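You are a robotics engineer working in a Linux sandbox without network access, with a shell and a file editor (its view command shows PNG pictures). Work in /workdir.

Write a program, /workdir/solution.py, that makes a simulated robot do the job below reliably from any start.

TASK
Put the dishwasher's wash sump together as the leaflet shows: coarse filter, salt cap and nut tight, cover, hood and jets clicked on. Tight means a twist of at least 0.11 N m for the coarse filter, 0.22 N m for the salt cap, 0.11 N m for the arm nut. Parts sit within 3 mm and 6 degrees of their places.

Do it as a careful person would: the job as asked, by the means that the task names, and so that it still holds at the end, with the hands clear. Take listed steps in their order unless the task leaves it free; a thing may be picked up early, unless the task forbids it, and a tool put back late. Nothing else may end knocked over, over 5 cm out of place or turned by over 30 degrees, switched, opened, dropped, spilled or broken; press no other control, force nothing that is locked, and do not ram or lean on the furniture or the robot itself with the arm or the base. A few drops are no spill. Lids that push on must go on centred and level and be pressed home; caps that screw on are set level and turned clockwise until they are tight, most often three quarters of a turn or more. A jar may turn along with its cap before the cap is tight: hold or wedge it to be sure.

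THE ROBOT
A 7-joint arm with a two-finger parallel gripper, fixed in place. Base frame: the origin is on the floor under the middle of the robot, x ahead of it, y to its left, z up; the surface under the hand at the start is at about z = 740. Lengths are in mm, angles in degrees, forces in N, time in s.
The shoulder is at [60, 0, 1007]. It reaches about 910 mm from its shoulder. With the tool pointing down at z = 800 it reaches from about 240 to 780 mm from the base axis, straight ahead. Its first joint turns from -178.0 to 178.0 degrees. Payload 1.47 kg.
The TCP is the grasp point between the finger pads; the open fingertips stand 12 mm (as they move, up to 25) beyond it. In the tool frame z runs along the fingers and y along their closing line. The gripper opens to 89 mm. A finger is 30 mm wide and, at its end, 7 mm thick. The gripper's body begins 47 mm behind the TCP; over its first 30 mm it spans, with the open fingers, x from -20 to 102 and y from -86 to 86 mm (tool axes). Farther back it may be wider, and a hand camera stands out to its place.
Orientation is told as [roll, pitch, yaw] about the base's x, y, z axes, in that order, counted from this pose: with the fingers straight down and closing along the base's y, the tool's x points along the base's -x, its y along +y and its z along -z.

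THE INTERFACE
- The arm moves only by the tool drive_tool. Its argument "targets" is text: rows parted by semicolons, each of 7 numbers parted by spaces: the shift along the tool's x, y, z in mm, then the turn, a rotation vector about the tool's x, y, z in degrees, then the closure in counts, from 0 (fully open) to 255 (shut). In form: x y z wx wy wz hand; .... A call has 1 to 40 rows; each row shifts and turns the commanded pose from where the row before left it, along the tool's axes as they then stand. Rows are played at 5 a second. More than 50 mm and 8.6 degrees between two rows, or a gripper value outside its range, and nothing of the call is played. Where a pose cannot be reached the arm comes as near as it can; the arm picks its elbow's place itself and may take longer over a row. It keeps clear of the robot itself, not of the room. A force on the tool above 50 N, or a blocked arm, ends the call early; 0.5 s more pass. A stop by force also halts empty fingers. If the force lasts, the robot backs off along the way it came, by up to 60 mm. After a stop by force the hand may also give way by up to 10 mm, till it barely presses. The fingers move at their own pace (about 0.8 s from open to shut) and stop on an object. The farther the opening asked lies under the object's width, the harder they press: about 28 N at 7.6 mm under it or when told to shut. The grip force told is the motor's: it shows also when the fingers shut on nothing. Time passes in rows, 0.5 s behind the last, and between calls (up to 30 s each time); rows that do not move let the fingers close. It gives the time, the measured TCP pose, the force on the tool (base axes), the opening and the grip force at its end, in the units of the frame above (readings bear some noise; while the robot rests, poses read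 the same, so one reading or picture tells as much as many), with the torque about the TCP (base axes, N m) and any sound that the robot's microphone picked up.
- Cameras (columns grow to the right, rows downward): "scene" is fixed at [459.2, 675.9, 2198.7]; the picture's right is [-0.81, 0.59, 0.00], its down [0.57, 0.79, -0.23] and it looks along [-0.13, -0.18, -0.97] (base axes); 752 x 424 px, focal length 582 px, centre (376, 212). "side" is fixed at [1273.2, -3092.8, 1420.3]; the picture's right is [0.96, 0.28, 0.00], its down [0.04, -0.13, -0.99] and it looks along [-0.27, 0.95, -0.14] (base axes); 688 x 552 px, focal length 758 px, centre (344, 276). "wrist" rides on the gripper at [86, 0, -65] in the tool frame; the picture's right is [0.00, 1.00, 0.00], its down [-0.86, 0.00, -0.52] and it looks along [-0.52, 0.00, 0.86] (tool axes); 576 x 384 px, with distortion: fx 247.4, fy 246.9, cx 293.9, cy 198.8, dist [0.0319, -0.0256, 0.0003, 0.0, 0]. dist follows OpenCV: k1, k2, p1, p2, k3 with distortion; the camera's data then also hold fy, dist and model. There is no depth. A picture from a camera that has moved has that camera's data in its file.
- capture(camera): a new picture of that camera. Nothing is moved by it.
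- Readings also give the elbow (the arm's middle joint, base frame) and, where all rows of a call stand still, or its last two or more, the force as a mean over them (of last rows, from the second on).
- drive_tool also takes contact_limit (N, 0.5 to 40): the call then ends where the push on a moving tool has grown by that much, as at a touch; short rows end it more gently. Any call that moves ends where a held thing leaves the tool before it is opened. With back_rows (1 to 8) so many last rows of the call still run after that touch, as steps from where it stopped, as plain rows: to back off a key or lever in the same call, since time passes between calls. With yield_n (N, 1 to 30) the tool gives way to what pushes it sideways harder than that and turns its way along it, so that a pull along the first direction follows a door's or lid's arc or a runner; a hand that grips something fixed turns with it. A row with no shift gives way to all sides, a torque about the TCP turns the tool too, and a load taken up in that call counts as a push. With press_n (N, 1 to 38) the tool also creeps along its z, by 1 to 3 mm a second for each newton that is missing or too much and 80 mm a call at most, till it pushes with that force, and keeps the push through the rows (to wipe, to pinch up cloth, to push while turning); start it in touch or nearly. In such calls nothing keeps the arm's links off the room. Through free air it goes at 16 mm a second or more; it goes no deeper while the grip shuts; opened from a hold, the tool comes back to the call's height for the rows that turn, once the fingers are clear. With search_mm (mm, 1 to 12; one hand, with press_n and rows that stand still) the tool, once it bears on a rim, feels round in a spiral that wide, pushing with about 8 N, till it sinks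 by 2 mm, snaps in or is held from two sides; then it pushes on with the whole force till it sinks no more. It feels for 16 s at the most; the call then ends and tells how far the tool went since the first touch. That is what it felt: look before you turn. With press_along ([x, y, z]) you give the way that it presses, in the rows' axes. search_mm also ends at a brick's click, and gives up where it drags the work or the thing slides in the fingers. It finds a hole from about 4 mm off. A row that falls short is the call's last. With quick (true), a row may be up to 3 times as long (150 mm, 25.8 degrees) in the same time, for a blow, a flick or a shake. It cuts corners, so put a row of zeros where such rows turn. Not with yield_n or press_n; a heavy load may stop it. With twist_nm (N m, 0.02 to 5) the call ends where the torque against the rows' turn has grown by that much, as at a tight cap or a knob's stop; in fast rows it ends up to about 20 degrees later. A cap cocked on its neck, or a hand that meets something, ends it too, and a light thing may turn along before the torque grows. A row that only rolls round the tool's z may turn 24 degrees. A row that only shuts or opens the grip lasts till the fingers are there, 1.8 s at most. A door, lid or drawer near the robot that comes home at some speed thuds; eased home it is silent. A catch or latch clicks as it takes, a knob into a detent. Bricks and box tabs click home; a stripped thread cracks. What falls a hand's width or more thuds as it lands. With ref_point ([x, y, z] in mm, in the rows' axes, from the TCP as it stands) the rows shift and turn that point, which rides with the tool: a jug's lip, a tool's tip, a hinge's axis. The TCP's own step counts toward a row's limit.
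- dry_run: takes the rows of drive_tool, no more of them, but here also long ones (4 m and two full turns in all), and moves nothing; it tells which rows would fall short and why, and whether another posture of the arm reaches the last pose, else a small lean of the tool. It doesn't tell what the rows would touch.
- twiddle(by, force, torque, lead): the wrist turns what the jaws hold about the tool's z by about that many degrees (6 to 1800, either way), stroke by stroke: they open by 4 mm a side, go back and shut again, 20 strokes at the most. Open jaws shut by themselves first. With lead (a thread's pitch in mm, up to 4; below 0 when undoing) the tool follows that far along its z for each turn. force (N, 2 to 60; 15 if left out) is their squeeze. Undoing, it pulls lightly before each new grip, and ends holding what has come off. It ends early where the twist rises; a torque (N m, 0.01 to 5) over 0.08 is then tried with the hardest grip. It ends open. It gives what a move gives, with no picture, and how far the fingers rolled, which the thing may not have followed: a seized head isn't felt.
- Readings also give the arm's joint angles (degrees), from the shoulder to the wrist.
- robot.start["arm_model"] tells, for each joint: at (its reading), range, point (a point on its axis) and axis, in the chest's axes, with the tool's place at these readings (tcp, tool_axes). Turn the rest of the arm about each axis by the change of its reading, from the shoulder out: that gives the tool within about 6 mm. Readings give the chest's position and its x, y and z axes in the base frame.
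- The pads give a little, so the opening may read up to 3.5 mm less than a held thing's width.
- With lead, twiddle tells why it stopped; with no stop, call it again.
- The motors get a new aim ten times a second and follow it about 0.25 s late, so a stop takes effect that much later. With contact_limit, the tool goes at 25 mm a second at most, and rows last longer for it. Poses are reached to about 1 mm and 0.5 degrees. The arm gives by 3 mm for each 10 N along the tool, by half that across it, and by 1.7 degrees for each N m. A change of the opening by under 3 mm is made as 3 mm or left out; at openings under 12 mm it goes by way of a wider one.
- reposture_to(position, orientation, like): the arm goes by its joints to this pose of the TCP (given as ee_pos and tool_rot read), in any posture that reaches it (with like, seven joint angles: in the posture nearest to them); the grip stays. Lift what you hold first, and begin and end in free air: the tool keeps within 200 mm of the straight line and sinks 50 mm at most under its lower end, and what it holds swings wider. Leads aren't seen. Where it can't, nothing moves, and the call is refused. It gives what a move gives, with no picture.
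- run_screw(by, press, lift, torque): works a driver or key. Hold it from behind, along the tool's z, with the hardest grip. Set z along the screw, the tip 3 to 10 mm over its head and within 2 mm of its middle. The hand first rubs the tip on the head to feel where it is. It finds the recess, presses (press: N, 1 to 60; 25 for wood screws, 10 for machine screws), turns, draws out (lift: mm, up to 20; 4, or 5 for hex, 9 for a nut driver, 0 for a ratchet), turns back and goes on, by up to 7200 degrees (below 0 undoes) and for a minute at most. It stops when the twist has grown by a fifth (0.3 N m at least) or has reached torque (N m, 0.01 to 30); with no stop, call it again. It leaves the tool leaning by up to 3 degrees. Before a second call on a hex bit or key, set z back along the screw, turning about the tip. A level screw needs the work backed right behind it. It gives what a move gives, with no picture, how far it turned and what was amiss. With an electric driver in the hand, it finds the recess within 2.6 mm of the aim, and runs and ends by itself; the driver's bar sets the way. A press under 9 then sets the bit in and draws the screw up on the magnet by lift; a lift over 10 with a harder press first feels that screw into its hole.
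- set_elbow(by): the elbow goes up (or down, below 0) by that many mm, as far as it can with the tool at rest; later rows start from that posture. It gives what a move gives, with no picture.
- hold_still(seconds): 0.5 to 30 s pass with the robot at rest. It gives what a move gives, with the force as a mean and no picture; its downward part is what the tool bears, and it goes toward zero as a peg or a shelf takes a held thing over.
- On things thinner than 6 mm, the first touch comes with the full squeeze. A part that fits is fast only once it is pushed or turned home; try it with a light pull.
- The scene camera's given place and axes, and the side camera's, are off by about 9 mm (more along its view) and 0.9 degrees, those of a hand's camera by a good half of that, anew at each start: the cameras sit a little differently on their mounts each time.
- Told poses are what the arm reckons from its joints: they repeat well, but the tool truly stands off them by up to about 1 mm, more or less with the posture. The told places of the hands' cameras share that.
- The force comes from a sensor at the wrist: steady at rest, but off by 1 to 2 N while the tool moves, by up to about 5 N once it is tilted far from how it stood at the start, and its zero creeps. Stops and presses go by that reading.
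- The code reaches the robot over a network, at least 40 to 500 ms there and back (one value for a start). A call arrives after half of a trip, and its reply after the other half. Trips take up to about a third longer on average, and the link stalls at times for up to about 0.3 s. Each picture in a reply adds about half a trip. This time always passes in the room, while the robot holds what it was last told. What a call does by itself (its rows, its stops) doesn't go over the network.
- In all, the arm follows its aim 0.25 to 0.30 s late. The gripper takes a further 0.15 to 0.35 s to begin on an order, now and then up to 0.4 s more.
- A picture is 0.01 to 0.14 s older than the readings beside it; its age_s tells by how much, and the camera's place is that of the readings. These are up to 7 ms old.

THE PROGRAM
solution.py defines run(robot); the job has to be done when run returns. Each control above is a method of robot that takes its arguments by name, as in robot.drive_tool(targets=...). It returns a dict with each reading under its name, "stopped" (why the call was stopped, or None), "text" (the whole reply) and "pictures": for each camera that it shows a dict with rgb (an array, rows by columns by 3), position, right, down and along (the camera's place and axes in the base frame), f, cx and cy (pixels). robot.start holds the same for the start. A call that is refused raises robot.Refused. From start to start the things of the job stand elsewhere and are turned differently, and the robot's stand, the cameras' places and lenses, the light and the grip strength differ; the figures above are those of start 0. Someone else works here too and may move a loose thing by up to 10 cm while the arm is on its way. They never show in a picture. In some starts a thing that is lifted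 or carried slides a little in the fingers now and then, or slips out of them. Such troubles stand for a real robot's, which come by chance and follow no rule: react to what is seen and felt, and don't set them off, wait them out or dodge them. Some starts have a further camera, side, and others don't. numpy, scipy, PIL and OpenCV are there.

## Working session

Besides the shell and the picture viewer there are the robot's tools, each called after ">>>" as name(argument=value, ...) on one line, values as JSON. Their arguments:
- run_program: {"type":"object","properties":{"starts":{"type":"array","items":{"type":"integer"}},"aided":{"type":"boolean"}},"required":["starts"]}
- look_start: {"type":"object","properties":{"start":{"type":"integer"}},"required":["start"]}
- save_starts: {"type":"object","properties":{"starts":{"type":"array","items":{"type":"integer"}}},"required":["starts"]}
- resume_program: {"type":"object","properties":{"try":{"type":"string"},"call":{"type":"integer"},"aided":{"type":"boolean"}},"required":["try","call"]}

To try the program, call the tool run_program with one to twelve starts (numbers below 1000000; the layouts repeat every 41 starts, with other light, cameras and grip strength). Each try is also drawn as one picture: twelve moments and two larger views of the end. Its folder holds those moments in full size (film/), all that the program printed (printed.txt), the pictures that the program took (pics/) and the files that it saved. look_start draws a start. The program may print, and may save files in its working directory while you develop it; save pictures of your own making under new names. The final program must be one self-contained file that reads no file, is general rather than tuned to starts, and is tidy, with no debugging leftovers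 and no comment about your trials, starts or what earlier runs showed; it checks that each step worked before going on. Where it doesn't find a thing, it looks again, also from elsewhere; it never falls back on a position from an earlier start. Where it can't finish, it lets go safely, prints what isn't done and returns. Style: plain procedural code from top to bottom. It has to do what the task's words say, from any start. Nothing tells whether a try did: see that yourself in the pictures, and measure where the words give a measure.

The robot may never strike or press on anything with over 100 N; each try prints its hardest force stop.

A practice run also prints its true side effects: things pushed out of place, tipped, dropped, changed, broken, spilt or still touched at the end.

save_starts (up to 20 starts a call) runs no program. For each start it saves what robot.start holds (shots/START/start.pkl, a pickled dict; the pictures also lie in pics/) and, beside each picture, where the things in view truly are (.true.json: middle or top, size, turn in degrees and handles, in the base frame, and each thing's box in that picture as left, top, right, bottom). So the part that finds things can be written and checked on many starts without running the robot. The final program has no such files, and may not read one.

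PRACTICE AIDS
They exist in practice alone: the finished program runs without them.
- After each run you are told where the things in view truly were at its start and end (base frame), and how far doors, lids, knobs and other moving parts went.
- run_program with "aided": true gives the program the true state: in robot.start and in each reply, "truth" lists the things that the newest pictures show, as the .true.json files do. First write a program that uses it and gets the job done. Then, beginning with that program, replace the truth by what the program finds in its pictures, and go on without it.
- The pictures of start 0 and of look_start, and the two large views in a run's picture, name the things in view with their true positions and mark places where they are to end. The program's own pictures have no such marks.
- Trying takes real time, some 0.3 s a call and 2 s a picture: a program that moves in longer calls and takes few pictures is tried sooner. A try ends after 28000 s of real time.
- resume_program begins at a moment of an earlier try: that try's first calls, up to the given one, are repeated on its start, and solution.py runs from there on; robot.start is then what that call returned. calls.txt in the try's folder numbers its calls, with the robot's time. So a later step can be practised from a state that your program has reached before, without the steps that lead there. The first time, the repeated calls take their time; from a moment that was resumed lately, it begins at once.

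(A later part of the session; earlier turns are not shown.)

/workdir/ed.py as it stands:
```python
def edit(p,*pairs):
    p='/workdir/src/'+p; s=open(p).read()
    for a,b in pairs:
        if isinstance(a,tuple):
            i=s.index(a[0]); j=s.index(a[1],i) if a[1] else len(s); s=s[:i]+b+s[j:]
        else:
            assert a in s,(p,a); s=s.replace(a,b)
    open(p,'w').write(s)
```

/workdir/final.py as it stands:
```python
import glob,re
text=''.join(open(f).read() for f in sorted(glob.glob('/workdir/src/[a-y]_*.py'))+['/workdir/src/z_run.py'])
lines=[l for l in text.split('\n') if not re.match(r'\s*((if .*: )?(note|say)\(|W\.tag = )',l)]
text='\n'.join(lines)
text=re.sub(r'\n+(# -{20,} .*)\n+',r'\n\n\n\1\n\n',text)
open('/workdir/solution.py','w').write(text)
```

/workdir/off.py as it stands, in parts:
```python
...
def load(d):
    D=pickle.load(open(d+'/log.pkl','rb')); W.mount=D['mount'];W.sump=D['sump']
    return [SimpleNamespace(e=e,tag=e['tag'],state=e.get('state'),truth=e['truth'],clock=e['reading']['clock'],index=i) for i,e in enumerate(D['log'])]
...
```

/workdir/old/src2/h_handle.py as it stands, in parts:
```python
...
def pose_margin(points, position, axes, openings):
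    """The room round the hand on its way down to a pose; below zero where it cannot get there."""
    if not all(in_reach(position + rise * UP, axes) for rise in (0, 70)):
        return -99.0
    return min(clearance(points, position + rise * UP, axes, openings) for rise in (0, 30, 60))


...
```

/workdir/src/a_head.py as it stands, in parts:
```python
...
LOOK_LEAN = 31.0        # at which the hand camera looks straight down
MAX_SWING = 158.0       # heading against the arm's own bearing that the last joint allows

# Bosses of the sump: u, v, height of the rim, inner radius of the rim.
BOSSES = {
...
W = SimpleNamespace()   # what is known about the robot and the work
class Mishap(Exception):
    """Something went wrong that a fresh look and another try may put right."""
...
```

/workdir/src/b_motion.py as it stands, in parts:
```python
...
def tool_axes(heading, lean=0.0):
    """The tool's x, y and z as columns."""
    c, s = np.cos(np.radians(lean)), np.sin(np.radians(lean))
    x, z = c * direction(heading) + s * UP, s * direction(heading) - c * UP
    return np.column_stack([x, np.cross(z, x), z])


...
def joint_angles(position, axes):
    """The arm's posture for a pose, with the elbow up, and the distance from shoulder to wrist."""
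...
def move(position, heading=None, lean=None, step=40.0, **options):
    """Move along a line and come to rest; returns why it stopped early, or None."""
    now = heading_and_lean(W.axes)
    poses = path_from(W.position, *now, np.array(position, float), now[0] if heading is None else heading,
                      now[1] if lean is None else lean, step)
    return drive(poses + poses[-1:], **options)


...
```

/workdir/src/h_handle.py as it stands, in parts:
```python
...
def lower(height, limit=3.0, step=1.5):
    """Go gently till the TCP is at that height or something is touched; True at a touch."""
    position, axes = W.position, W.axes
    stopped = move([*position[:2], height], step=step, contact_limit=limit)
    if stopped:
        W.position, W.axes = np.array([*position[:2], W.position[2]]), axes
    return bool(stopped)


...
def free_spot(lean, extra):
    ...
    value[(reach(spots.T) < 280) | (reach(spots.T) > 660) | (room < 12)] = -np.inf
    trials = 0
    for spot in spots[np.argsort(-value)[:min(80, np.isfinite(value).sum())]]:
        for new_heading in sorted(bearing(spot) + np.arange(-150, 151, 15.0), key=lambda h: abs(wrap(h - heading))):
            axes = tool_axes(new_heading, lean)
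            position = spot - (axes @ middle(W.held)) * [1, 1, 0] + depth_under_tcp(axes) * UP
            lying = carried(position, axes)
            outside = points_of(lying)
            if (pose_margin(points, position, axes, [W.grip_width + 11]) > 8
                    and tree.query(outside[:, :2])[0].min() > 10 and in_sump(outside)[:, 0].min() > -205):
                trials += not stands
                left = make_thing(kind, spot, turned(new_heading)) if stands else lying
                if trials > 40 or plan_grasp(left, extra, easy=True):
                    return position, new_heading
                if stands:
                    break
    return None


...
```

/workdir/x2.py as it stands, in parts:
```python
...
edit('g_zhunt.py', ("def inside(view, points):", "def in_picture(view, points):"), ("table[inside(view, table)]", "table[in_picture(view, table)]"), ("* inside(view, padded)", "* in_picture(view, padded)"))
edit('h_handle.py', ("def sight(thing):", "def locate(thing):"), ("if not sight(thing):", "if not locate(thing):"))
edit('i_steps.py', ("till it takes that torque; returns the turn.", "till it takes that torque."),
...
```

>>> run_program(starts=[0,3,4,7,12,14,20,32], aided=true)

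```text
start 0: the program ran to its end; ended at 283 s after 146 calls; force stops 0; side effects: none; picture: runs/044_start0/film.png
truly, at the start (base frame, mm): fine filter middle [147.0, 696.0, 763.0], turned -27.0 degrees; filter plate middle [34.0, 564.0, 749.0], turned 130.0 degrees; pump impeller middle [377.0, 557.0, 757.0], turned 38.0 degrees; pump seal middle [518.0, 267.0, 751.0], turned -51.0 degrees; check valve middle [414.0, 356.0, 756.0], turned -11.0 degrees; salt seal middle [452.0, 213.0, 751.0], turned -51.0 degrees; bearing ring middle [394.0, 166.0, 751.0], turned -51.0 degrees; spray arm middle [228.0, 336.0, 752.0], turned -44.0 degrees; coarse filter middle [239.0, 670.0, 764.0], turned -100.0 degrees; pump cover middle [163.0, 588.0, 753.0], turned -156.0 degrees; valve hood middle [366.0, 311.0, 754.0], turned -21.0 degrees; salt cap middle [507.0, 415.0, 750.0], turned -49.0 degrees; arm nut middle [478.0, 338.0, 749.0], turned -85.0 degrees; spray jet middle [232.0, 419.0, 748.0], turned -170.0 degrees; spray jet middle [231.0, 265.0, 748.0], turned -151.0 degrees; spray jet middle [489.0, 161.0, 748.0], turned -172.0 degrees
truly, at the end (base frame, mm): 
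Trying again: the fine filter slipped out of the fingers.
The sump is put together.

start 3: the program ran to its end; ended at 318 s after 166 calls; force stops 0; side effects: none; picture: runs/044_start3/film.png
truly, at the start (base frame, mm): fine filter middle [505.0, 311.0, 763.0], turned -55.0 degrees; filter plate middle [326.0, 304.0, 749.0], turned -65.0 degrees; pump impeller middle [432.0, 370.0, 757.0], turned -79.0 degrees; pump seal middle [590.0, -213.0, 751.0], turned -95.0 degrees; check valve middle [270.0, -271.0, 756.0], turned -31.0 degrees; salt seal middle [506.0, -206.0, 751.0], turned -95.0 degrees; bearing ring middle [431.0, -200.0, 751.0], turned -95.0 degrees; spray arm middle [286.0, 47.0, 752.0], turned -88.0 degrees; coarse filter middle [565.0, 226.0, 764.0], turned -146.0 degrees; pump cover middle [624.0, 340.0, 753.0], turned 133.0 degrees; valve hood middle [370.0, -147.0, 754.0], turned -148.0 degrees; salt cap middle [573.0, -87.0, 750.0], turned -105.0 degrees; arm nut middle [449.0, -271.0, 749.0], turned 22.0 degrees; spray jet middle [338.0, 9.0, 748.0], turned 106.0 degrees; spray jet middle [265.0, -150.0, 748.0], turned -167.0 degrees; spray jet middle [403.0, -89.0, 748.0], turned -168.0 degrees
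truly, at the end (base frame, mm): fine filter middle [453.0, 115.0, 775.0], turned 71.0 degrees; filter plate middle [326.0, 304.0, 749.0], turned -65.0 degrees; pump impeller middle [432.0, 370.0, 757.0], turned -79.0 degrees; pump seal middle [590.0, -213.0, 751.0], turned -95.0 degrees; check valve middle [270.0, -271.0, 756.0], turned -31.0 degrees; salt seal middle [506.0, -206.0, 751.0], turned -95.0 degrees; bearing ring middle [431.0, -200.0, 751.0], turned -95.0 degrees; spray arm middle [286.0, 47.0, 752.0], turned -88.0 degrees; coarse filter middle [565.0, 226.0, 764.0], turned -146.0 degrees; pump cover middle [624.0, 340.0, 753.0], turned 133.0 degrees; valve hood middle [370.0, -147.0, 754.0], turned -148.0 degrees; salt cap middle [573.0, -87.0, 750.0], turned -105.0 degrees; arm nut middle [449.0, -271.0, 749.0], turned 22.0 degrees; spray jet middle [338.0, 9.0, 748.0], turned 106.0 degrees; sump leaflet middle [760.0, 65.0, 873.0], turned -97.0 degrees; ring rest middle [511.0, -206.0, 744.0], turned -95.0 degrees
Trying again: the fine filter slipped out of the fingers.
The sump is put together.

start 4: the program ran to its end; ended at 380 s after 179 calls; force stops 0; side effects: none; picture: runs/044_start4/film.png
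truly, at the start (base frame, mm): fine filter middle [302.0, 571.0, 763.0], turned 173.0 degrees; filter plate middle [22.0, 519.0, 749.0], turned -121.0 degrees; pump impeller middle [161.0, 493.0, 757.0], turned 169.0 degrees; pump seal middle [570.0, 305.0, 751.0], turned -33.0 degrees; check valve middle [453.0, 62.0, 756.0], turned 71.0 degrees; bearing ring middle [482.0, 171.0, 751.0], turned -33.0 degrees; spray arm middle [170.0, 316.0, 752.0], turned -50.0 degrees; coarse filter middle [355.0, 493.0, 764.0], turned -76.0 degrees; pump cover middle [139.0, 601.0, 753.0], turned -67.0 degrees; valve hood middle [378.0, 218.0, 754.0], turned -113.0 degrees; salt cap middle [316.0, 158.0, 750.0], turned -28.0 degrees; arm nut middle [646.0, 263.0, 749.0], turned -130.0 degrees; spray jet middle [420.0, 292.0, 748.0], turned -7.0 degrees; spray jet middle [406.0, 145.0, 748.0], turned -98.0 degrees; sump leaflet middle [479.0, 618.0, 873.0], turned -47.0 degrees
truly, at the end (base frame, mm): fine filter middle [275.0, 437.0, 775.0], turned 158.0 degrees; filter plate middle [22.0, 519.0, 749.0], turned -121.0 degrees; pump impeller middle [161.0, 493.0, 757.0], turned 169.0 degrees; pump seal middle [570.0, 305.0, 751.0], turned -33.0 degrees; check valve middle [453.0, 62.0, 756.0], turned 71.0 degrees; salt seal middle [523.0, 234.0, 751.0], turned -33.0 degrees; bearing ring middle [482.0, 171.0, 751.0], turned -33.0 degrees; spray arm middle [170.0, 316.0, 752.0], turned -50.0 degrees; coarse filter middle [355.0, 493.0, 764.0], turned -76.0 degrees; pump cover middle [139.0, 601.0, 753.0], turned -67.0 degrees; valve hood middle [378.0, 218.0, 754.0], turned -113.0 degrees; salt cap middle [316.0, 158.0, 750.0], turned -28.0 degrees; arm nut middle [646.0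, 263.0, 749.0], turned -130.0 degrees; spray jet middle [562.0, 173.0, 748.0], turned 13.0 degrees; spray jet middle [420.0, 292.0, 748.0], turned -7.0 degrees; spray jet middle [406.0, 145.0, 748.0], turned -98.0 degrees
Trying again: the fine filter slipped out of the fingers.
The sump is put together.

start 7: the program ran to its end; ended at 299 s after 150 calls; force stops 0; side effects: none; picture: runs/044_start7/film.png
truly, at the start (base frame, mm): fine filter middle [290.0, 622.0, 763.0], turned 17.0 degrees; filter plate middle [97.0, 475.0, 749.0], turned 62.0 degrees; pump impeller middle [198.0, 638.0, 757.0], turned -97.0 degrees; pump seal middle [639.0, 292.0, 751.0], turned -45.0 degrees; check valve middle [694.0, 256.0, 756.0], turned 163.0 degrees; salt seal middle [578.0, 232.0, 751.0], turned -45.0 degrees; bearing ring middle [525.0, 179.0, 751.0], turned -45.0 degrees; spray arm middle [268.0, 301.0, 752.0], turned -43.0 degrees; coarse filter middle [358.0, 570.0, 764.0], turned 49.0 degrees; pump cover middle [236.0, 532.0, 753.0], turned -137.0 degrees; valve hood middle [709.0, 332.0, 754.0], turned 108.0 degrees; salt cap middle [544.0, 311.0, 750.0], turned 91.0 degrees; arm nut middle [562.0, 143.0, 749.0], turned 12.0 degrees; spray jet middle [463.0, 161.0, 748.0], turned 46.0 degrees; spray jet middle [457.0, 265.0, 748.0], turned 132.0 degrees; spray jet middle [424.0, 143.0, 748.0], turned -151.0 degrees
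truly, at the end (base frame, mm): fine filter middle [346.0, 437.0, 775.0], turned 63.0 degrees; filter plate middle [97.0, 475.0, 749.0], turned 62.0 degrees; pump impeller middle [198.0, 638.0, 757.0], turned -97.0 degrees; pump seal middle [639.0, 292.0, 751.0], turned -45.0 degrees; check valve middle [694.0, 256.0, 756.0], turned 163.0 degrees; salt seal middle [578.0, 232.0, 751.0], turned -45.0 degrees; bearing ring middle [525.0, 179.0, 751.0], turned -45.0 degrees; spray arm middle [268.0, 301.0, 752.0], turned -43.0 degrees; coarse filter middle [358.0, 570.0, 764.0], turned 49.0 degrees; pump cover middle [236.0, 532.0, 753.0], turned -137.0 degrees; valve hood middle [709.0, 332.0, 754.0], turned 108.0 degrees; salt cap middle [544.0, 311.0, 750.0], turned 91.0 degrees; arm nut middle [562.0, 143.0, 749.0], turned 12.0 degrees; spray jet middle [463.0, 161.0, 748.0], turned 46.0 degrees; spray jet middle [457.0, 265.0, 748.0], turned 132.0 degrees; spray jet middle [424.0, 143.0, 748.0], turned -151.0 degrees
Trying again: the fine filter slipped out of the fingers.
The sump is put together.

start 12: the program ran to its end; ended at 361 s after 193 calls; force stops 0; side effects: sump fine on the floor; picture: runs/044_start12/film.png
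truly, at the start (base frame, mm): fine filter middle [209.0, 592.0, 763.0], turned 48.0 degrees; filter plate middle [129.0, 520.0, 749.0], turned -53.0 degrees; pump impeller middle [123.0, 650.0, 757.0], turned -168.0 degrees; pump seal middle [618.0, 330.0, 751.0], turned -63.0 degrees; check valve middle [470.0, 323.0, 756.0], turned 40.0 degrees; salt seal middle [542.0, 291.0, 751.0], turned -63.0 degrees; bearing ring middle [475.0, 257.0, 751.0], turned -63.0 degrees; spray arm middle [248.0, 324.0, 752.0], turned -38.0 degrees; coarse filter middle [344.0, 603.0, 764.0], turned 80.0 degrees; pump cover middle [270.0, 667.0, 753.0], turned 73.0 degrees; valve hood middle [457.0, 184.0, 754.0], turned 129.0 degrees; salt cap middle [546.0, 434.0, 750.0], turned -120.0 degrees; arm nut middle [470.0, 94.0, 749.0], turned 71.0 degrees; spray jet middle [409.0, 143.0, 748.0], turned 101.0 degrees; spray jet middle [626.0, 229.0, 748.0], turned 84.0 degrees; spray jet middle [665.0, 387.0, 748.0], turned -128.0 degrees
truly, at the end (base frame, mm): 
Trying again: the fine filter slipped out of the fingers.
Stopped: the fine filter was not found. Not fitted: fine filter.

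start 14: the program ran to its end; ended at 302 s after 169 calls; force stops 0; side effects: none; picture: runs/044_start14/film.png
truly, at the start (base frame, mm): fine filter middle [549.0, 290.0, 763.0], turned 94.0 degrees; filter plate middle [353.0, 270.0, 749.0], turned 89.0 degrees; pump impeller middle [581.0, 0.0, 757.0], turned -76.0 degrees; pump seal middle [537.0, -235.0, 751.0], turned -98.0 degrees; salt seal middle [452.0, -224.0, 751.0], turned -98.0 degrees; bearing ring middle [378.0, -214.0, 751.0], turned -98.0 degrees; spray arm middle [324.0, -4.0, 752.0], turned 86.0 degrees; coarse filter middle [496.0, 181.0, 764.0], turned -75.0 degrees; pump cover middle [646.0, 302.0, 753.0], turned -24.0 degrees; valve hood middle [395.0, -152.0, 754.0], turned -39.0 degrees; salt cap middle [582.0, -93.0, 750.0], turned 178.0 degrees; arm nut middle [517.0, -312.0, 749.0], turned 17.0 degrees; spray jet middle [609.0, -311.0, 748.0], turned 17.0 degrees; spray jet middle [391.0, -304.0, 748.0], turned -126.0 degrees; ring rest middle [457.0, -224.0, 744.0], turned -98.0 degrees; sump leaflet middle [744.0, -1.0, 873.0], turned -93.0 degrees
truly, at the end (base frame, mm): fine filter middle [453.0, 64.0, 775.0], turned -117.0 degrees; filter plate middle [353.0, 270.0, 749.0], turned 89.0 degrees; pump impeller middle [581.0, 0.0, 757.0], turned -76.0 degrees; pump seal middle [537.0, -235.0, 751.0], turned -98.0 degrees; check valve middle [264.0, 46.0, 756.0], turned 141.0 degrees; salt seal middle [452.0, -224.0, 751.0], turned -98.0 degrees; bearing ring middle [378.0, -214.0, 751.0], turned -98.0 degrees; spray arm middle [324.0, -4.0, 752.0], turned 86.0 degrees; coarse filter middle [496.0, 181.0, 764.0], turned -75.0 degrees; pump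 cover middle [646.0, 302.0, 753.0], turned -24.0 degrees; valve hood middle [395.0, -152.0, 754.0], turned -39.0 degrees; salt cap middle [582.0, -93.0, 750.0], turned 178.0 degrees; arm nut middle [517.0, -312.0, 749.0], turned 17.0 degrees; spray jet middle [609.0, -311.0, 748.0], turned 17.0 degrees; spray jet middle [391.0, -304.0, 748.0], turned -126.0 degrees; sump leaflet middle [744.0, -1.0, 873.0], turned -93.0 degrees
Trying again: the fine filter slipped out of the fingers.
The sump is put together.

start 20: the program ran to its end; ended at 374 s after 201 calls; force stops 0; side effects: none; picture: runs/044_start20/film.png
truly, at the start (base frame, mm): fine filter middle [562.0, 258.0, 763.0], turned -170.0 degrees; filter plate middle [315.0, 222.0, 749.0], turned -74.0 degrees; pump impeller middle [534.0, 183.0, 757.0], turned 137.0 degrees; pump seal middle [508.0, -329.0, 751.0], turned -98.0 degrees; check valve middle [388.0, -201.0, 756.0], turned -139.0 degrees; salt seal middle [424.0, -317.0, 751.0], turned -98.0 degrees; bearing ring middle [349.0, -306.0, 751.0], turned -98.0 degrees; spray arm middle [292.0, -6.0, 752.0], turned -91.0 degrees; coarse filter middle [541.0, 112.0, 764.0], turned -85.0 degrees; pump cover middle [433.0, 141.0, 753.0], turned -179.0 degrees; valve hood middle [576.0, -75.0, 754.0], turned 175.0 degrees; salt cap middle [475.0, -198.0, 750.0], turned -78.0 degrees; arm nut middle [328.0, -223.0, 749.0], turned -19.0 degrees; spray jet middle [343.0, -156.0, 748.0], turned 97.0 degrees; spray jet middle [346.0, 52.0, 748.0], turned 179.0 degrees; spray jet middle [284.0, -303.0, 748.0], turned 123.0 degrees
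truly, at the end (base frame, mm): fine filter middle [453.0, 14.0, 775.0], turned -105.0 degrees; filter plate middle [315.0, 222.0, 749.0], turned -74.0 degrees; pump impeller middle [534.0, 183.0, 757.0], turned 137.0 degrees; pump seal middle [508.0, -329.0, 751.0], turned -98.0 degrees; check valve middle [388.0, -201.0, 756.0], turned -139.0 degrees; salt seal middle [424.0, -317.0, 751.0], turned -98.0 degrees; bearing ring middle [349.0, -306.0, 751.0], turned -98.0 degrees; spray arm middle [292.0, -6.0, 752.0], turned -91.0 degrees; coarse filter middle [541.0, 112.0, 764.0], turned -85.0 degrees; pump cover middle [433.0, 141.0, 753.0], turned -179.0 degrees; valve hood middle [576.0, -75.0, 754.0], turned 175.0 degrees; salt cap middle [475.0, -198.0, 750.0], turned -78.0 degrees; arm nut middle [328.0, -223.0, 749.0], turned -19.0 degrees; spray jet middle [343.0, -156.0, 748.0], turned 97.0 degrees; spray jet middle [346.0, 52.0, 748.0], turned 179.0 degrees; spray jet middle [284.0, -303.0, 748.0], turned 123.0 degrees
Trying again: the fine filter is not where it was.
Trying again: the fine filter slipped out of the fingers.
The sump is put together.

start 32: the program ran to its end; ended at 303 s after 145 calls; force stops 0; side effects: none; picture: runs/044_start32/film.png
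truly, at the start (base frame, mm): fine filter middle [363.0, 587.0, 763.0], turned -50.0 degrees; filter plate middle [168.0, 483.0, 749.0], turned 132.0 degrees; pump impeller middle [499.0, 455.0, 757.0], turned -150.0 degrees; pump seal middle [610.0, 273.0, 751.0], turned -49.0 degrees; check valve middle [464.0, 211.0, 756.0], turned 33.0 degrees; salt seal middle [546.0, 218.0, 751.0], turned -49.0 degrees; bearing ring middle [489.0, 169.0, 751.0], turned -49.0 degrees; spray arm middle [300.0, 297.0, 752.0], turned -50.0 degrees; coarse filter middle [408.0, 522.0, 764.0], turned -64.0 degrees; pump cover middle [287.0, 507.0, 753.0], turned 145.0 degrees; valve hood middle [493.0, 59.0, 754.0], turned -78.0 degrees; salt cap middle [588.0, 375.0, 750.0], turned 29.0 degrees; arm nut middle [619.0, 150.0, 749.0], turned 155.0 degrees; spray jet middle [450.0, 115.0, 748.0], turned -55.0 degrees; spray jet middle [591.0, 102.0, 748.0], turned 4.0 degrees; spray jet middle [542.0, 39.0, 748.0], turned 108.0 degrees
truly, at the end (base frame, mm): fine filter middle [381.0, 401.0, 775.0], turned 26.0 degrees; filter plate middle [168.0, 483.0, 749.0], turned 132.0 degrees; pump impeller middle [499.0, 455.0, 757.0], turned -150.0 degrees; pump seal middle [610.0, 273.0, 751.0], turned -49.0 degrees; check valve middle [464.0, 211.0, 756.0], turned 33.0 degrees; salt seal middle [546.0, 218.0, 751.0], turned -49.0 degrees; bearing ring middle [489.0, 169.0, 751.0], turned -49.0 degrees; spray arm middle [300.0, 297.0, 752.0], turned -50.0 degrees; coarse filter middle [408.0, 522.0, 764.0], turned -64.0 degrees; pump cover middle [287.0, 507.0, 753.0], turned 145.0 degrees; valve hood middle [493.0, 59.0, 754.0], turned -78.0 degrees; salt cap middle [588.0,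 375.0, 750.0], turned 29.0 degrees; arm nut middle [619.0, 150.0, 749.0], turned 155.0 degrees; spray jet middle [450.0, 115.0, 748.0], turned -55.0 degrees; spray jet middle [591.0, 102.0, 748.0], turned 4.0 degrees; spray jet middle [542.0, 39.0, 748.0], turned 108.0 degrees
Trying again: the fine filter slipped out of the fingers.
The sump is put together.
```

```bash
cd /workdir; for s in 0 3 4 7 14 20 32; do echo == $s; grep -v "sump\|leaflet\|likely\|sight\|rails\|missing" runs/044_start$s/notes.txt | cut -c1-170 | sed -n '/DROPPED/,$p'; done
```

```text
== 0
[136] DROPPED [  9.  72. 111.]
[139] LOST the fine filter slipped out of the fingers
[184] inspect fine filter [-103.  163.   24.] tilt 89 score 0.64 TRUE[-0.4 -1.3 -0.1] t90
[184] pick fine filter [-89. 146.  24.] tilt 89 heading 130 lean -28 cost 1 width 47
[206] set aside fine filter [-111.  169.   28.] heading -22 lean 61 of 61
[217] STOP stopped in row 7: the arm was blocked (arm near the robot's body); the 47.2 [117.5, 510.5, 805.4] [0.4, -0.3, -0.5]
[220] NARROW WAY 10 True False
[237] inspect fine filter [-98. 165.  23.] tilt 0 score 0.74 TRUE[-0.8 -1.2  0.2] t180
[237] pick fine filter [-98. 165.   0.] tilt 0 heading 67 lean 0 cost 0 width 47
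[255] in hand 0.49 -> 0.55 False [-0.5  0.  -0. ] tilt 0 47.2 TRUE[ 0.6 -0.5  0.9] t180 TRUE[ 0.2 -0.3  0.9] t180
[264] inserted to 20.2 of 12 [ 0.5 -0.5 -0.8]
[272] STOP stopped in row 3: it sank and bears again, or is held from two sides;  47.2 [274.1, 504.9, 805.9] [0.4, -0.3, 0.0]
[272] SEARCH stopped in row 3: it sank and bears again, or is held from two sides; the commanded pose is now the measured one [274.1, 504.9, 805.9] [ 0.4 -0.3  0. ]
[273] inserted to 12.1 of 12 [0.8 0.8 0.5]
[276] SITS fine filter score 0.76 against 0.61 
[280] SHORT [2.4 7.3 2.8] [47.6, -28.7, 13.4, 144.2, 11.3, 34.7, -8.0]
[283] END 1
== 3
[154] DROPPED [-23.  50. 115.]
[157] LOST the fine filter slipped out of the fingers
[174] REFUSED
[218] inspect fine filter [ 5. 50. 41.] tilt 72 score 0.74 TRUE[-0.9  0.4 -0.1] t74
[218] pick fine filter [25. 43. 48.] tilt 108 heading 161 lean -35 cost 7 width 47
[241] set aside fine filter [139.  39.  31.] heading 88 lean 62 of 73
[284] inspect fine filter [140.  61.  23.] tilt 0 score 0.73 TRUE[-0.6 -0.1  0.2] t180
[284] pick fine filter [140.  61.   0.] tilt 0 heading 133 lean 0 cost 0 width 47
[299] in hand 0.63 -> 0.63 False [0. 0. 0.] tilt 0 47.3 TRUE[-0.3 -0.3  0. ] t180 TRUE[-0.3 -0.3  0. ] t180
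[308] inserted to 12.1 of 12 [0.  0.2 0.5]
[312] SITS fine filter score 0.79 against 0.68 TRUE[-0.4  0.2  0.2] t180
[318] END 1
== 4
[202] DROPPED [ -3.  50. 112.]
[205] LOST the fine filter slipped out of the fingers
[262] inspect fine filter [ 5. 51. 41.] tilt 73 score 0.69 TRUE[-0.3 -0.2 -0.5] t74
[262] pick fine filter [22. 38. 48.] tilt 107 heading 144 lean -35 cost 7 width 47
[293] set aside fine filter [123. 120.  27.] heading -41 lean 62 of 72
[318] NARROW WAY 6.1322361572033515 False False
[340] inspect fine filter [138. 106.  23.] tilt 0 score 0.76 TRUE[ 0.2 -0.3  0.2] t180
[340] pick fine filter [138. 106.   0.] tilt 0 heading 79 lean 0 cost 0 width 47
[360] in hand 0.63 -> 0.68 False [ 0.5 -0.  -0. ] tilt 0 47.2 TRUE[ 0.6 -0.8  0.2] t180 TRUE[ 1.1 -1.   0.2] t180
[370] inserted to 11.8 of 12 [ 0.3 -0.9  0. ]
[373] SITS fine filter score 0.82 against 0.68 TRUE[0.6 0.4 0.2] t180
[380] END 1
== 7
[143] DROPPED [ -3.  62. 118.]
[147] LOST the fine filter slipped out of the fingers
[200] inspect fine filter [-27. -54.  44.] tilt 40 score 0.74 TRUE[ 0.6 -0.8  0. ] t140
[200] pick fine filter [-35. -42.  26.] tilt 40 heading 121 lean 62 cost 2 width 47
[226] set aside fine filter [-161. -280.   40.] heading 102 lean 22 of 22
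[255] inspect fine filter [-159. -285.   23.] tilt 0 score 0.80 TRUE[ 0.5 -0.2  0.2] t180
[255] pick fine filter [-159. -285.    0.] tilt 0 heading -3 lean 0 cost 0 width 47
[278] in hand 0.66 -> 0.66 False [0. 0. 0.] tilt 0 47.6 TRUE[ 0.6 -0.5 -0. ] t180 TRUE[ 0.6 -0.5 -0. ] t180
[289] inserted to 12.0 of 12 [ 0.6 -0.2  0.2]
[292] SITS fine filter score 0.72 against 0.61 TRUE[ 0.6 -0.4  0.2] t180
[298] END 1
== 14
[144] DROPPED [-26.  68. 115.]
[147] LOST the fine filter slipped out of the fingers
[200] inspect fine filter [ 2. 57. 41.] tilt 75 score 0.69 TRUE[-0.3 -0.4 -0.8] t75
[200] pick fine filter [-13.  41.  35.] tilt 75 heading 47 lean -28 cost 5 width 47
[219] set aside fine filter [-177. -299.   29.] heading 40 lean 47 of 47
[264] inspect fine filter [-159. -285.   23.] tilt 0 score 0.75 TRUE[ 0.3 -0.1  0.2] t0
[264] pick fine filter [-159. -285.    0.] tilt 0 heading 70 lean 0 cost 0 width 47
[284] in hand 0.67 -> 0.67 False [0. 0. 0.] tilt 0 47.6 TRUE[-0.3 -0.1  0.2] t0 TRUE[-0.3 -0.1  0.2] t0
[294] inserted to 12.1 of 12 [ 0.4 -0.5  0.5]
[296] SITS fine filter score 0.79 against 0.74 TRUE[-0.2 -0.5  0.2] t0
[302] END 1
== 20
[209] DROPPED [  1.  84. 110.]
[212] LOST the fine filter slipped out of the fingers
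[270] inspect fine filter [-20.  63.  44.] tilt 11 score 0.74 TRUE[ 0.7 -0.1 -0.2] t11
[270] pick fine filter [-16.  61.  22.] tilt 11 heading 157 lean 7 cost 4 width 47
[305] set aside fine filter [  1. 279.  41.] heading 153 lean 18 of 18
[331] NARROW WAY 10 True False
[341] inspect fine filter [-10. 284.  23.] tilt 0 score 0.74 TRUE[0.3 0.4 0.2] t0
[341] pick fine filter [-10. 284.   0.] tilt 0 heading 152 lean 0 cost 0 width 47
[357] in hand 0.68 -> 0.68 False [0. 0. 0.] tilt 0 47.6 TRUE[ 0.2 -0.4 -0.2] t0 TRUE[ 0.2 -0.4 -0.2] t0
[366] inserted to 11.9 of 12 [0.5 0.5 0.3]
[369] SITS fine filter score 0.81 against 0.73 TRUE[ 0.4 -0.5  0.2] t0
[374] END 1
== 32
[146] DROPPED [ -8.  68. 111.]
[149] LOST the fine filter slipped out of the fingers
[202] inspect fine filter [-1. 52. 43.] tilt 30 score 0.80 TRUE[ 0.5  0.3 -0. ] t30
[202] pick fine filter [-5. 41. 23.] tilt 30 heading 67 lean -28 cost 3 width 47
[227] set aside fine filter [107. 219.  43.] heading 65 lean 2 of 2
[266] inspect fine filter [110. 225.  23.] tilt 0 score 0.75 TRUE[0.5 1.1 0.2] t0
[266] pick fine filter [110. 225.   0.] tilt 0 heading 140 lean 0 cost 0 width 47
[283] in hand 0.46 -> 0.46 False [0. 0. 0.] tilt 0 47.1 TRUE[ 0.5 -0.5 -0.1] t0 TRUE[ 0.5 -0.5 -0.1] t0
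[293] inserted to 12.3 of 12 [-0.5 -0.6  1. ]
[296] SITS fine filter score 0.81 against 0.63 TRUE[1.1 0.5 0.2] t0
[303] END 1
```

```bash
cd /workdir; grep -h "near the robot\|blocked" runs/*/notes.txt | cut -c1-170 | sort | uniq | head -20; python - <<'E'
exec(open('/workdir/off.py').read())
for z in (830,805,768):
    print(joint_angles(np.array([117.5,510.5,z]),tool_axes(45-22,61)))
L=load('runs/044_start0')
for x in L[-12:]: print(x.index,x.clock,x.tag,x.e['reading']['joint angles'],x.e['reading']['ee_pos'])
import pickle
s=pickle.load(open('shots/0/start.pkl','rb')); print(s['arm_model'])
E
```

```text
[217] STOP stopped in row 7: the arm was blocked (arm near the robot's body); the 47.2 [117.5, 510.5, 805.4] [0.4, -0.3, -0.5]
[963] LOST the arm was stopped: stopped in row 3: the arm was blocked (hand on something outside); the commanded pose is now the measured one
[963] STOP stopped in row 3: the arm was blocked (hand on something outside); the 47.6 [154.2, 397.6, 975.0] [0.5, 0.3, -0.4]
[966] LOST the arm was stopped: stopped in row 3: the arm was blocked; the commanded pose is now the measured one
[966] STOP stopped in row 3: the arm was blocked; the commanded pose is now the m 47.6 [149.9, 411.3, 952.8] [-0.3, 0.8, 0.2]
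[970] LOST the arm was stopped: stopped in row 2: the arm was blocked (hand on something outside); the commanded pose is now the measured one
[970] STOP stopped in row 2: the arm was blocked (hand on something outside); the 47.6 [158.3, 404.6, 953.0] [0.3, 0.5, -0.1]
[974] LOST the arm was stopped: stopped in row 3: the arm was blocked; the commanded pose is now the measured one
[974] STOP stopped in row 3: the arm was blocked; the commanded pose is now the m 47.6 [163.0, 409.8, 933.0] [0.2, 0.4, -0.4]
(array([103.67461122,  23.19020497,   0.        , 125.47358121,
       -81.36411742,  60.80420373, 143.83231489]), 408.007059705038)
(array([103.59430411,  26.98460964,   0.        , 124.45886424,
       -82.98299617,  60.38584858, 146.97889736]), 412.4212138214373)
(array([103.51083238,  32.83059616,   0.        , 122.43385525,
       -85.23567049,  59.95622062, 151.34450672]), 421.1372536715783)
27 166.8 fine filter look_down [68.3, -29.2, 2.3, 159.4, -29.9, 24.4, 50.2] [208.4, 363.1, 939.7]
28 168.6 fine filter look_down [70.2, -5.8, -11.1, 135.9, -14.6, 27.5, 25.3] [325.2, 423.8, 943.0]
29 175.3 fine filter look_round [77.2, 6.0, 2.3, 131.7, 9.6, 34.3, 139.3] [134.2, 476.0, 859.2]
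30 178.9 fine filter look_round [70.8, 20.4, 6.8, 108.3, 7.1, 57.4, 50.4] [148.5, 510.8, 859.4]
31 183.7 fine filter look_round [83.4, 24.2, 2.8, 102.0, -6.2, 63.1, -23.6] [114.7, 523.7, 858.4]
32 227.9 fine filter look_round [78.6, 9.3, 0.8, 128.4, 9.3, 34.4, 139.4] [138.6, 490.8, 852.8]
33 232.6 fine filter look_round [75.2, 23.2, 2.0, 105.0, 8.6, 57.7, 49.9] [152.6, 524.5, 852.8]
34 237.2 fine filter look_round [83.8, 27.2, 2.0, 98.4, -5.9, 63.4, -23.8] [118.7, 538.8, 852.3]
35 241.5 fine filter locate [79.3, 20.4, 3.4, 115.6, -1.6, 44.1, -28.8] [127.6, 516.5, 823.6]
36 254.8 fine filter check_grip [61.7, 22.8, 5.9, 106.5, -2.8, 50.9, -91.2] [275.8, 507.4, 853.7]
37 275.9 fine filter confirm [60.6, 24.8, 7.5, 105.2, -4.5, 51.9, -90.1] [274.8, 507.7, 842.8]
38 282.6 fine filter run [59.5, -30.3, 2.0, 147.4, 2.0, 31.9, -1.4] [264.9, 378.0, 1026.7]
{'at': [36.37, 1.38, 3.13, 104.33, -0.08, 74.26, -140.48], 'range': [[-175.0, 175.0], [-116.0, 118.0], [-175.0, 175.0], [-3.0, 181.0], [-175.0, 175.0], [-95.0, 178.0], [-175.0, 175.0]], 'point': [[60.0, 0.0, 0.0], [60.0, 0.0, 0.0], [65.7, 4.2, 292.9], [106.2, 37.6, 291.7], [376.8, 260.7, 273.5], [376.8, 260.7, 273.5], [435.4, 309.1, 176.6]], 'axis': [[0.0, 0.0, 1.0], [-0.593, 0.8052, 0.0], [0.0194, 0.0143, 0.9997], [-0.6361, 0.7716, 0.0013], [0.7426, 0.6126, -0.2707], [-0.6364, 0.7714, -0.0001], [0.0005, 0.0003, -1.0]], 'slides': [False, False, False, False, False, False, False], 'tcp': [435.5, 309.1, 26.8], 'tool_axes': [[-1.0, 0.0, -0.0005], [0.0, 1.0, 0.0003], [0.0005, 0.0003, -1.0]]}
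```

View /workdir/runs/044_start0/film.png

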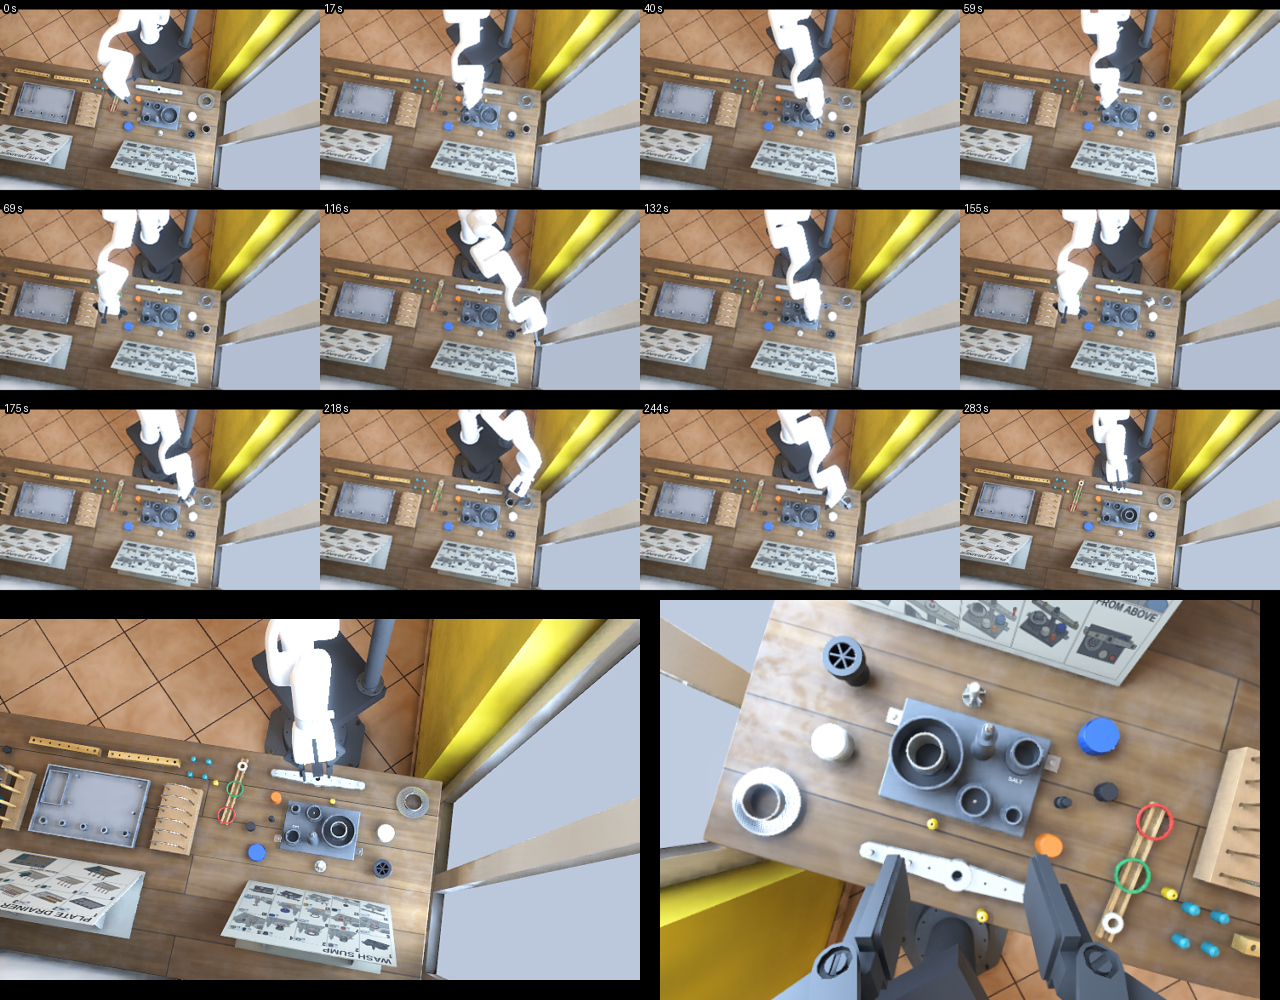

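```bash
cd /workdir; grep -ho "STOP stopped in row [0-9]*: .\{0,45\}" runs/0[234]*/notes.txt | sed 's/.*row [0-9]*: //' | sort | uniq -c | sort -rn; grep -ho "LOST .*" runs/03*/notes.txt runs/04*/notes.txt | sed 's/the [a-z]* [a-z]* \(slipped\|is not\|does\|did\|was\)/X \1/' | cut -c1-70 | sort | uniq -c | sort -rn | head -40
```

```text
    195 it sank and bears again, or is held from two 
    191 the torque grew by the amount asked; the comm
     19 the held thing left the tool; the commanded p
      2 the arm was blocked; the commanded pose is no
      2 the arm was blocked (hand on something outsid
      1 the arm was blocked (arm near the robot's bod
    171 LOST X slipped out of the fingers
     18 LOST the impeller slipped out of the fingers
     14 LOST there was no room to grip the fine filter
     11 LOST there was no room to grip the impeller
     10 LOST X is not where it was
      9 LOST the fingers missed the fine filter
      9 LOST X was not found
      8 LOST the fingers missed the impeller
      8 LOST the fingers met something at the filter plate
      7 LOST there was no room to grip the pump cover
      6 LOST there was no room to grip the pump seal
      6 LOST there was no room to grip the bearing ring
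      6 LOST there is no room to grip the spray jet
      6 LOST there is no room to grip the pump seal
      6 LOST there is no room to grip the pump cover
      6 LOST there is no room to grip the impeller
      6 LOST the fingers met something at the impeller
      4 LOST there was no room to grip the spray jet
      4 LOST the fingers missed the spray jet
      4 LOST X does not stand up
      3 LOST there was no room to grip the salt cap
      3 LOST there was no room to grip the check valve
      3 LOST a jet does not click on
      3 LOST X does not lie on its seat
      2 LOST the impeller is not where it was
      2 LOST the fingers missed the salt cap
      2 LOST the fingers missed the pump seal
      2 LOST the fingers missed the check valve
      2 LOST the fingers missed the bearing ring
      2 LOST the arm was stopped: stopped in row 4: the held thing left the to
      2 LOST the arm was stopped: stopped in row 3: the arm was blocked; the c
      2 LOST X does not go in
      1 LOST the fingers missed the valve hood
      1 LOST the fingers missed the salt seal
      1 LOST the fingers missed the filter plate
      1 LOST the arm was stopped: stopped in row 3: the arm was blocked (hand 
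      1 LOST the arm was stopped: stopped in row 2: the held thing left the to
      1 LOST the arm was stopped: stopped in row 2: the arm was blocked (hand 
      1 LOST the arm fell short of its pose
      1 LOST X did not stay where it was put
```

```bash
cd /workdir; grep -l "hand on something outside" runs/*/notes.txt; f=$(grep -l "hand on something outside" runs/*/notes.txt | head -1); grep -B8 -A3 -m1 "hand on something outside" $f | cut -c1-200; python - <<'E'
from ed import edit
edit('h_handle.py',
('''    stopped = move([*position[:2], height], step=step, contact_limit=limit)
    if stopped:
''','''    stopped = move([*position[:2], height], step=step, contact_limit=limit)
    if stopped and "blocked" in stopped:
        raise Mishap("the arm was stopped: " + stopped)
    if stopped:
'''),
('''            if (pose_margin(points, position, axes, [W.grip_width + 11]) > 8
''','''            if (pose_margin(points, position, axes, [W.grip_width + 11]) > 8
                    and joint_angles(position, axes)[0][0] < NEAR_MAST
'''))
edit('a_head.py',
('''that the last joint allows
''','''that the last joint allows
NEAR_MAST = 95.0        # from this turn of the first joint on, the arm comes near the robot's mast
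'''))
E
```

```text
runs/030_start18/notes.txt
[893] missing ['fine filter'] {'salt cap', 'fine filter', 'spray jet'}
[893]   likely [ -8. 236.  23.] 0.167 TRUE[16.1 -6.3  6.2] t75
[893]   likely [ -8. 192.  47.] 0.114 TRUE[-15.2  24.7 -17.8] t75
[893]   likely [ 32. 220.  23.] 0.088 TRUE[-23.4 -23.4   6.2] t75
[918] inspect fine filter [ -2. 221.  29.] tilt 76 score 0.66 TRUE[ 1.3 -0.4  0.3] t75
[918] pick fine filter [ 16. 235.  23.] tilt 76 heading -131 lean -14
[950] set aside fine filter [-169.  262.   29.] heading -38 lean 61 of 61
[950] NARROW WAY 8.294285816919825 True False
[963] STOP stopped in row 3: the arm was blocked (hand on something outside); the 47.6 [154.2, 397.6, 975.0] [0.5, 0.3, -0.4]
[963] LOST the arm was stopped: stopped in row 3: the arm was blocked (hand on something outside); the commanded pose is now the measured one
[965] set aside fine filter [-169.  262.   29.] heading -38 lean 61 of 61
[966] STOP stopped in row 3: the arm was blocked; the commanded pose is now the m 47.6 [149.9, 411.3, 952.8] [-0.3, 0.8, 0.2]
```

```bash
cd /workdir; python final.py; python lint.py; python -c "import solution"; cp solution.py old/final_045.py; cp -r src old/src_045; wc -l solution.py
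```

```text
unused globals ['run']
long []
2011 solution.py
```

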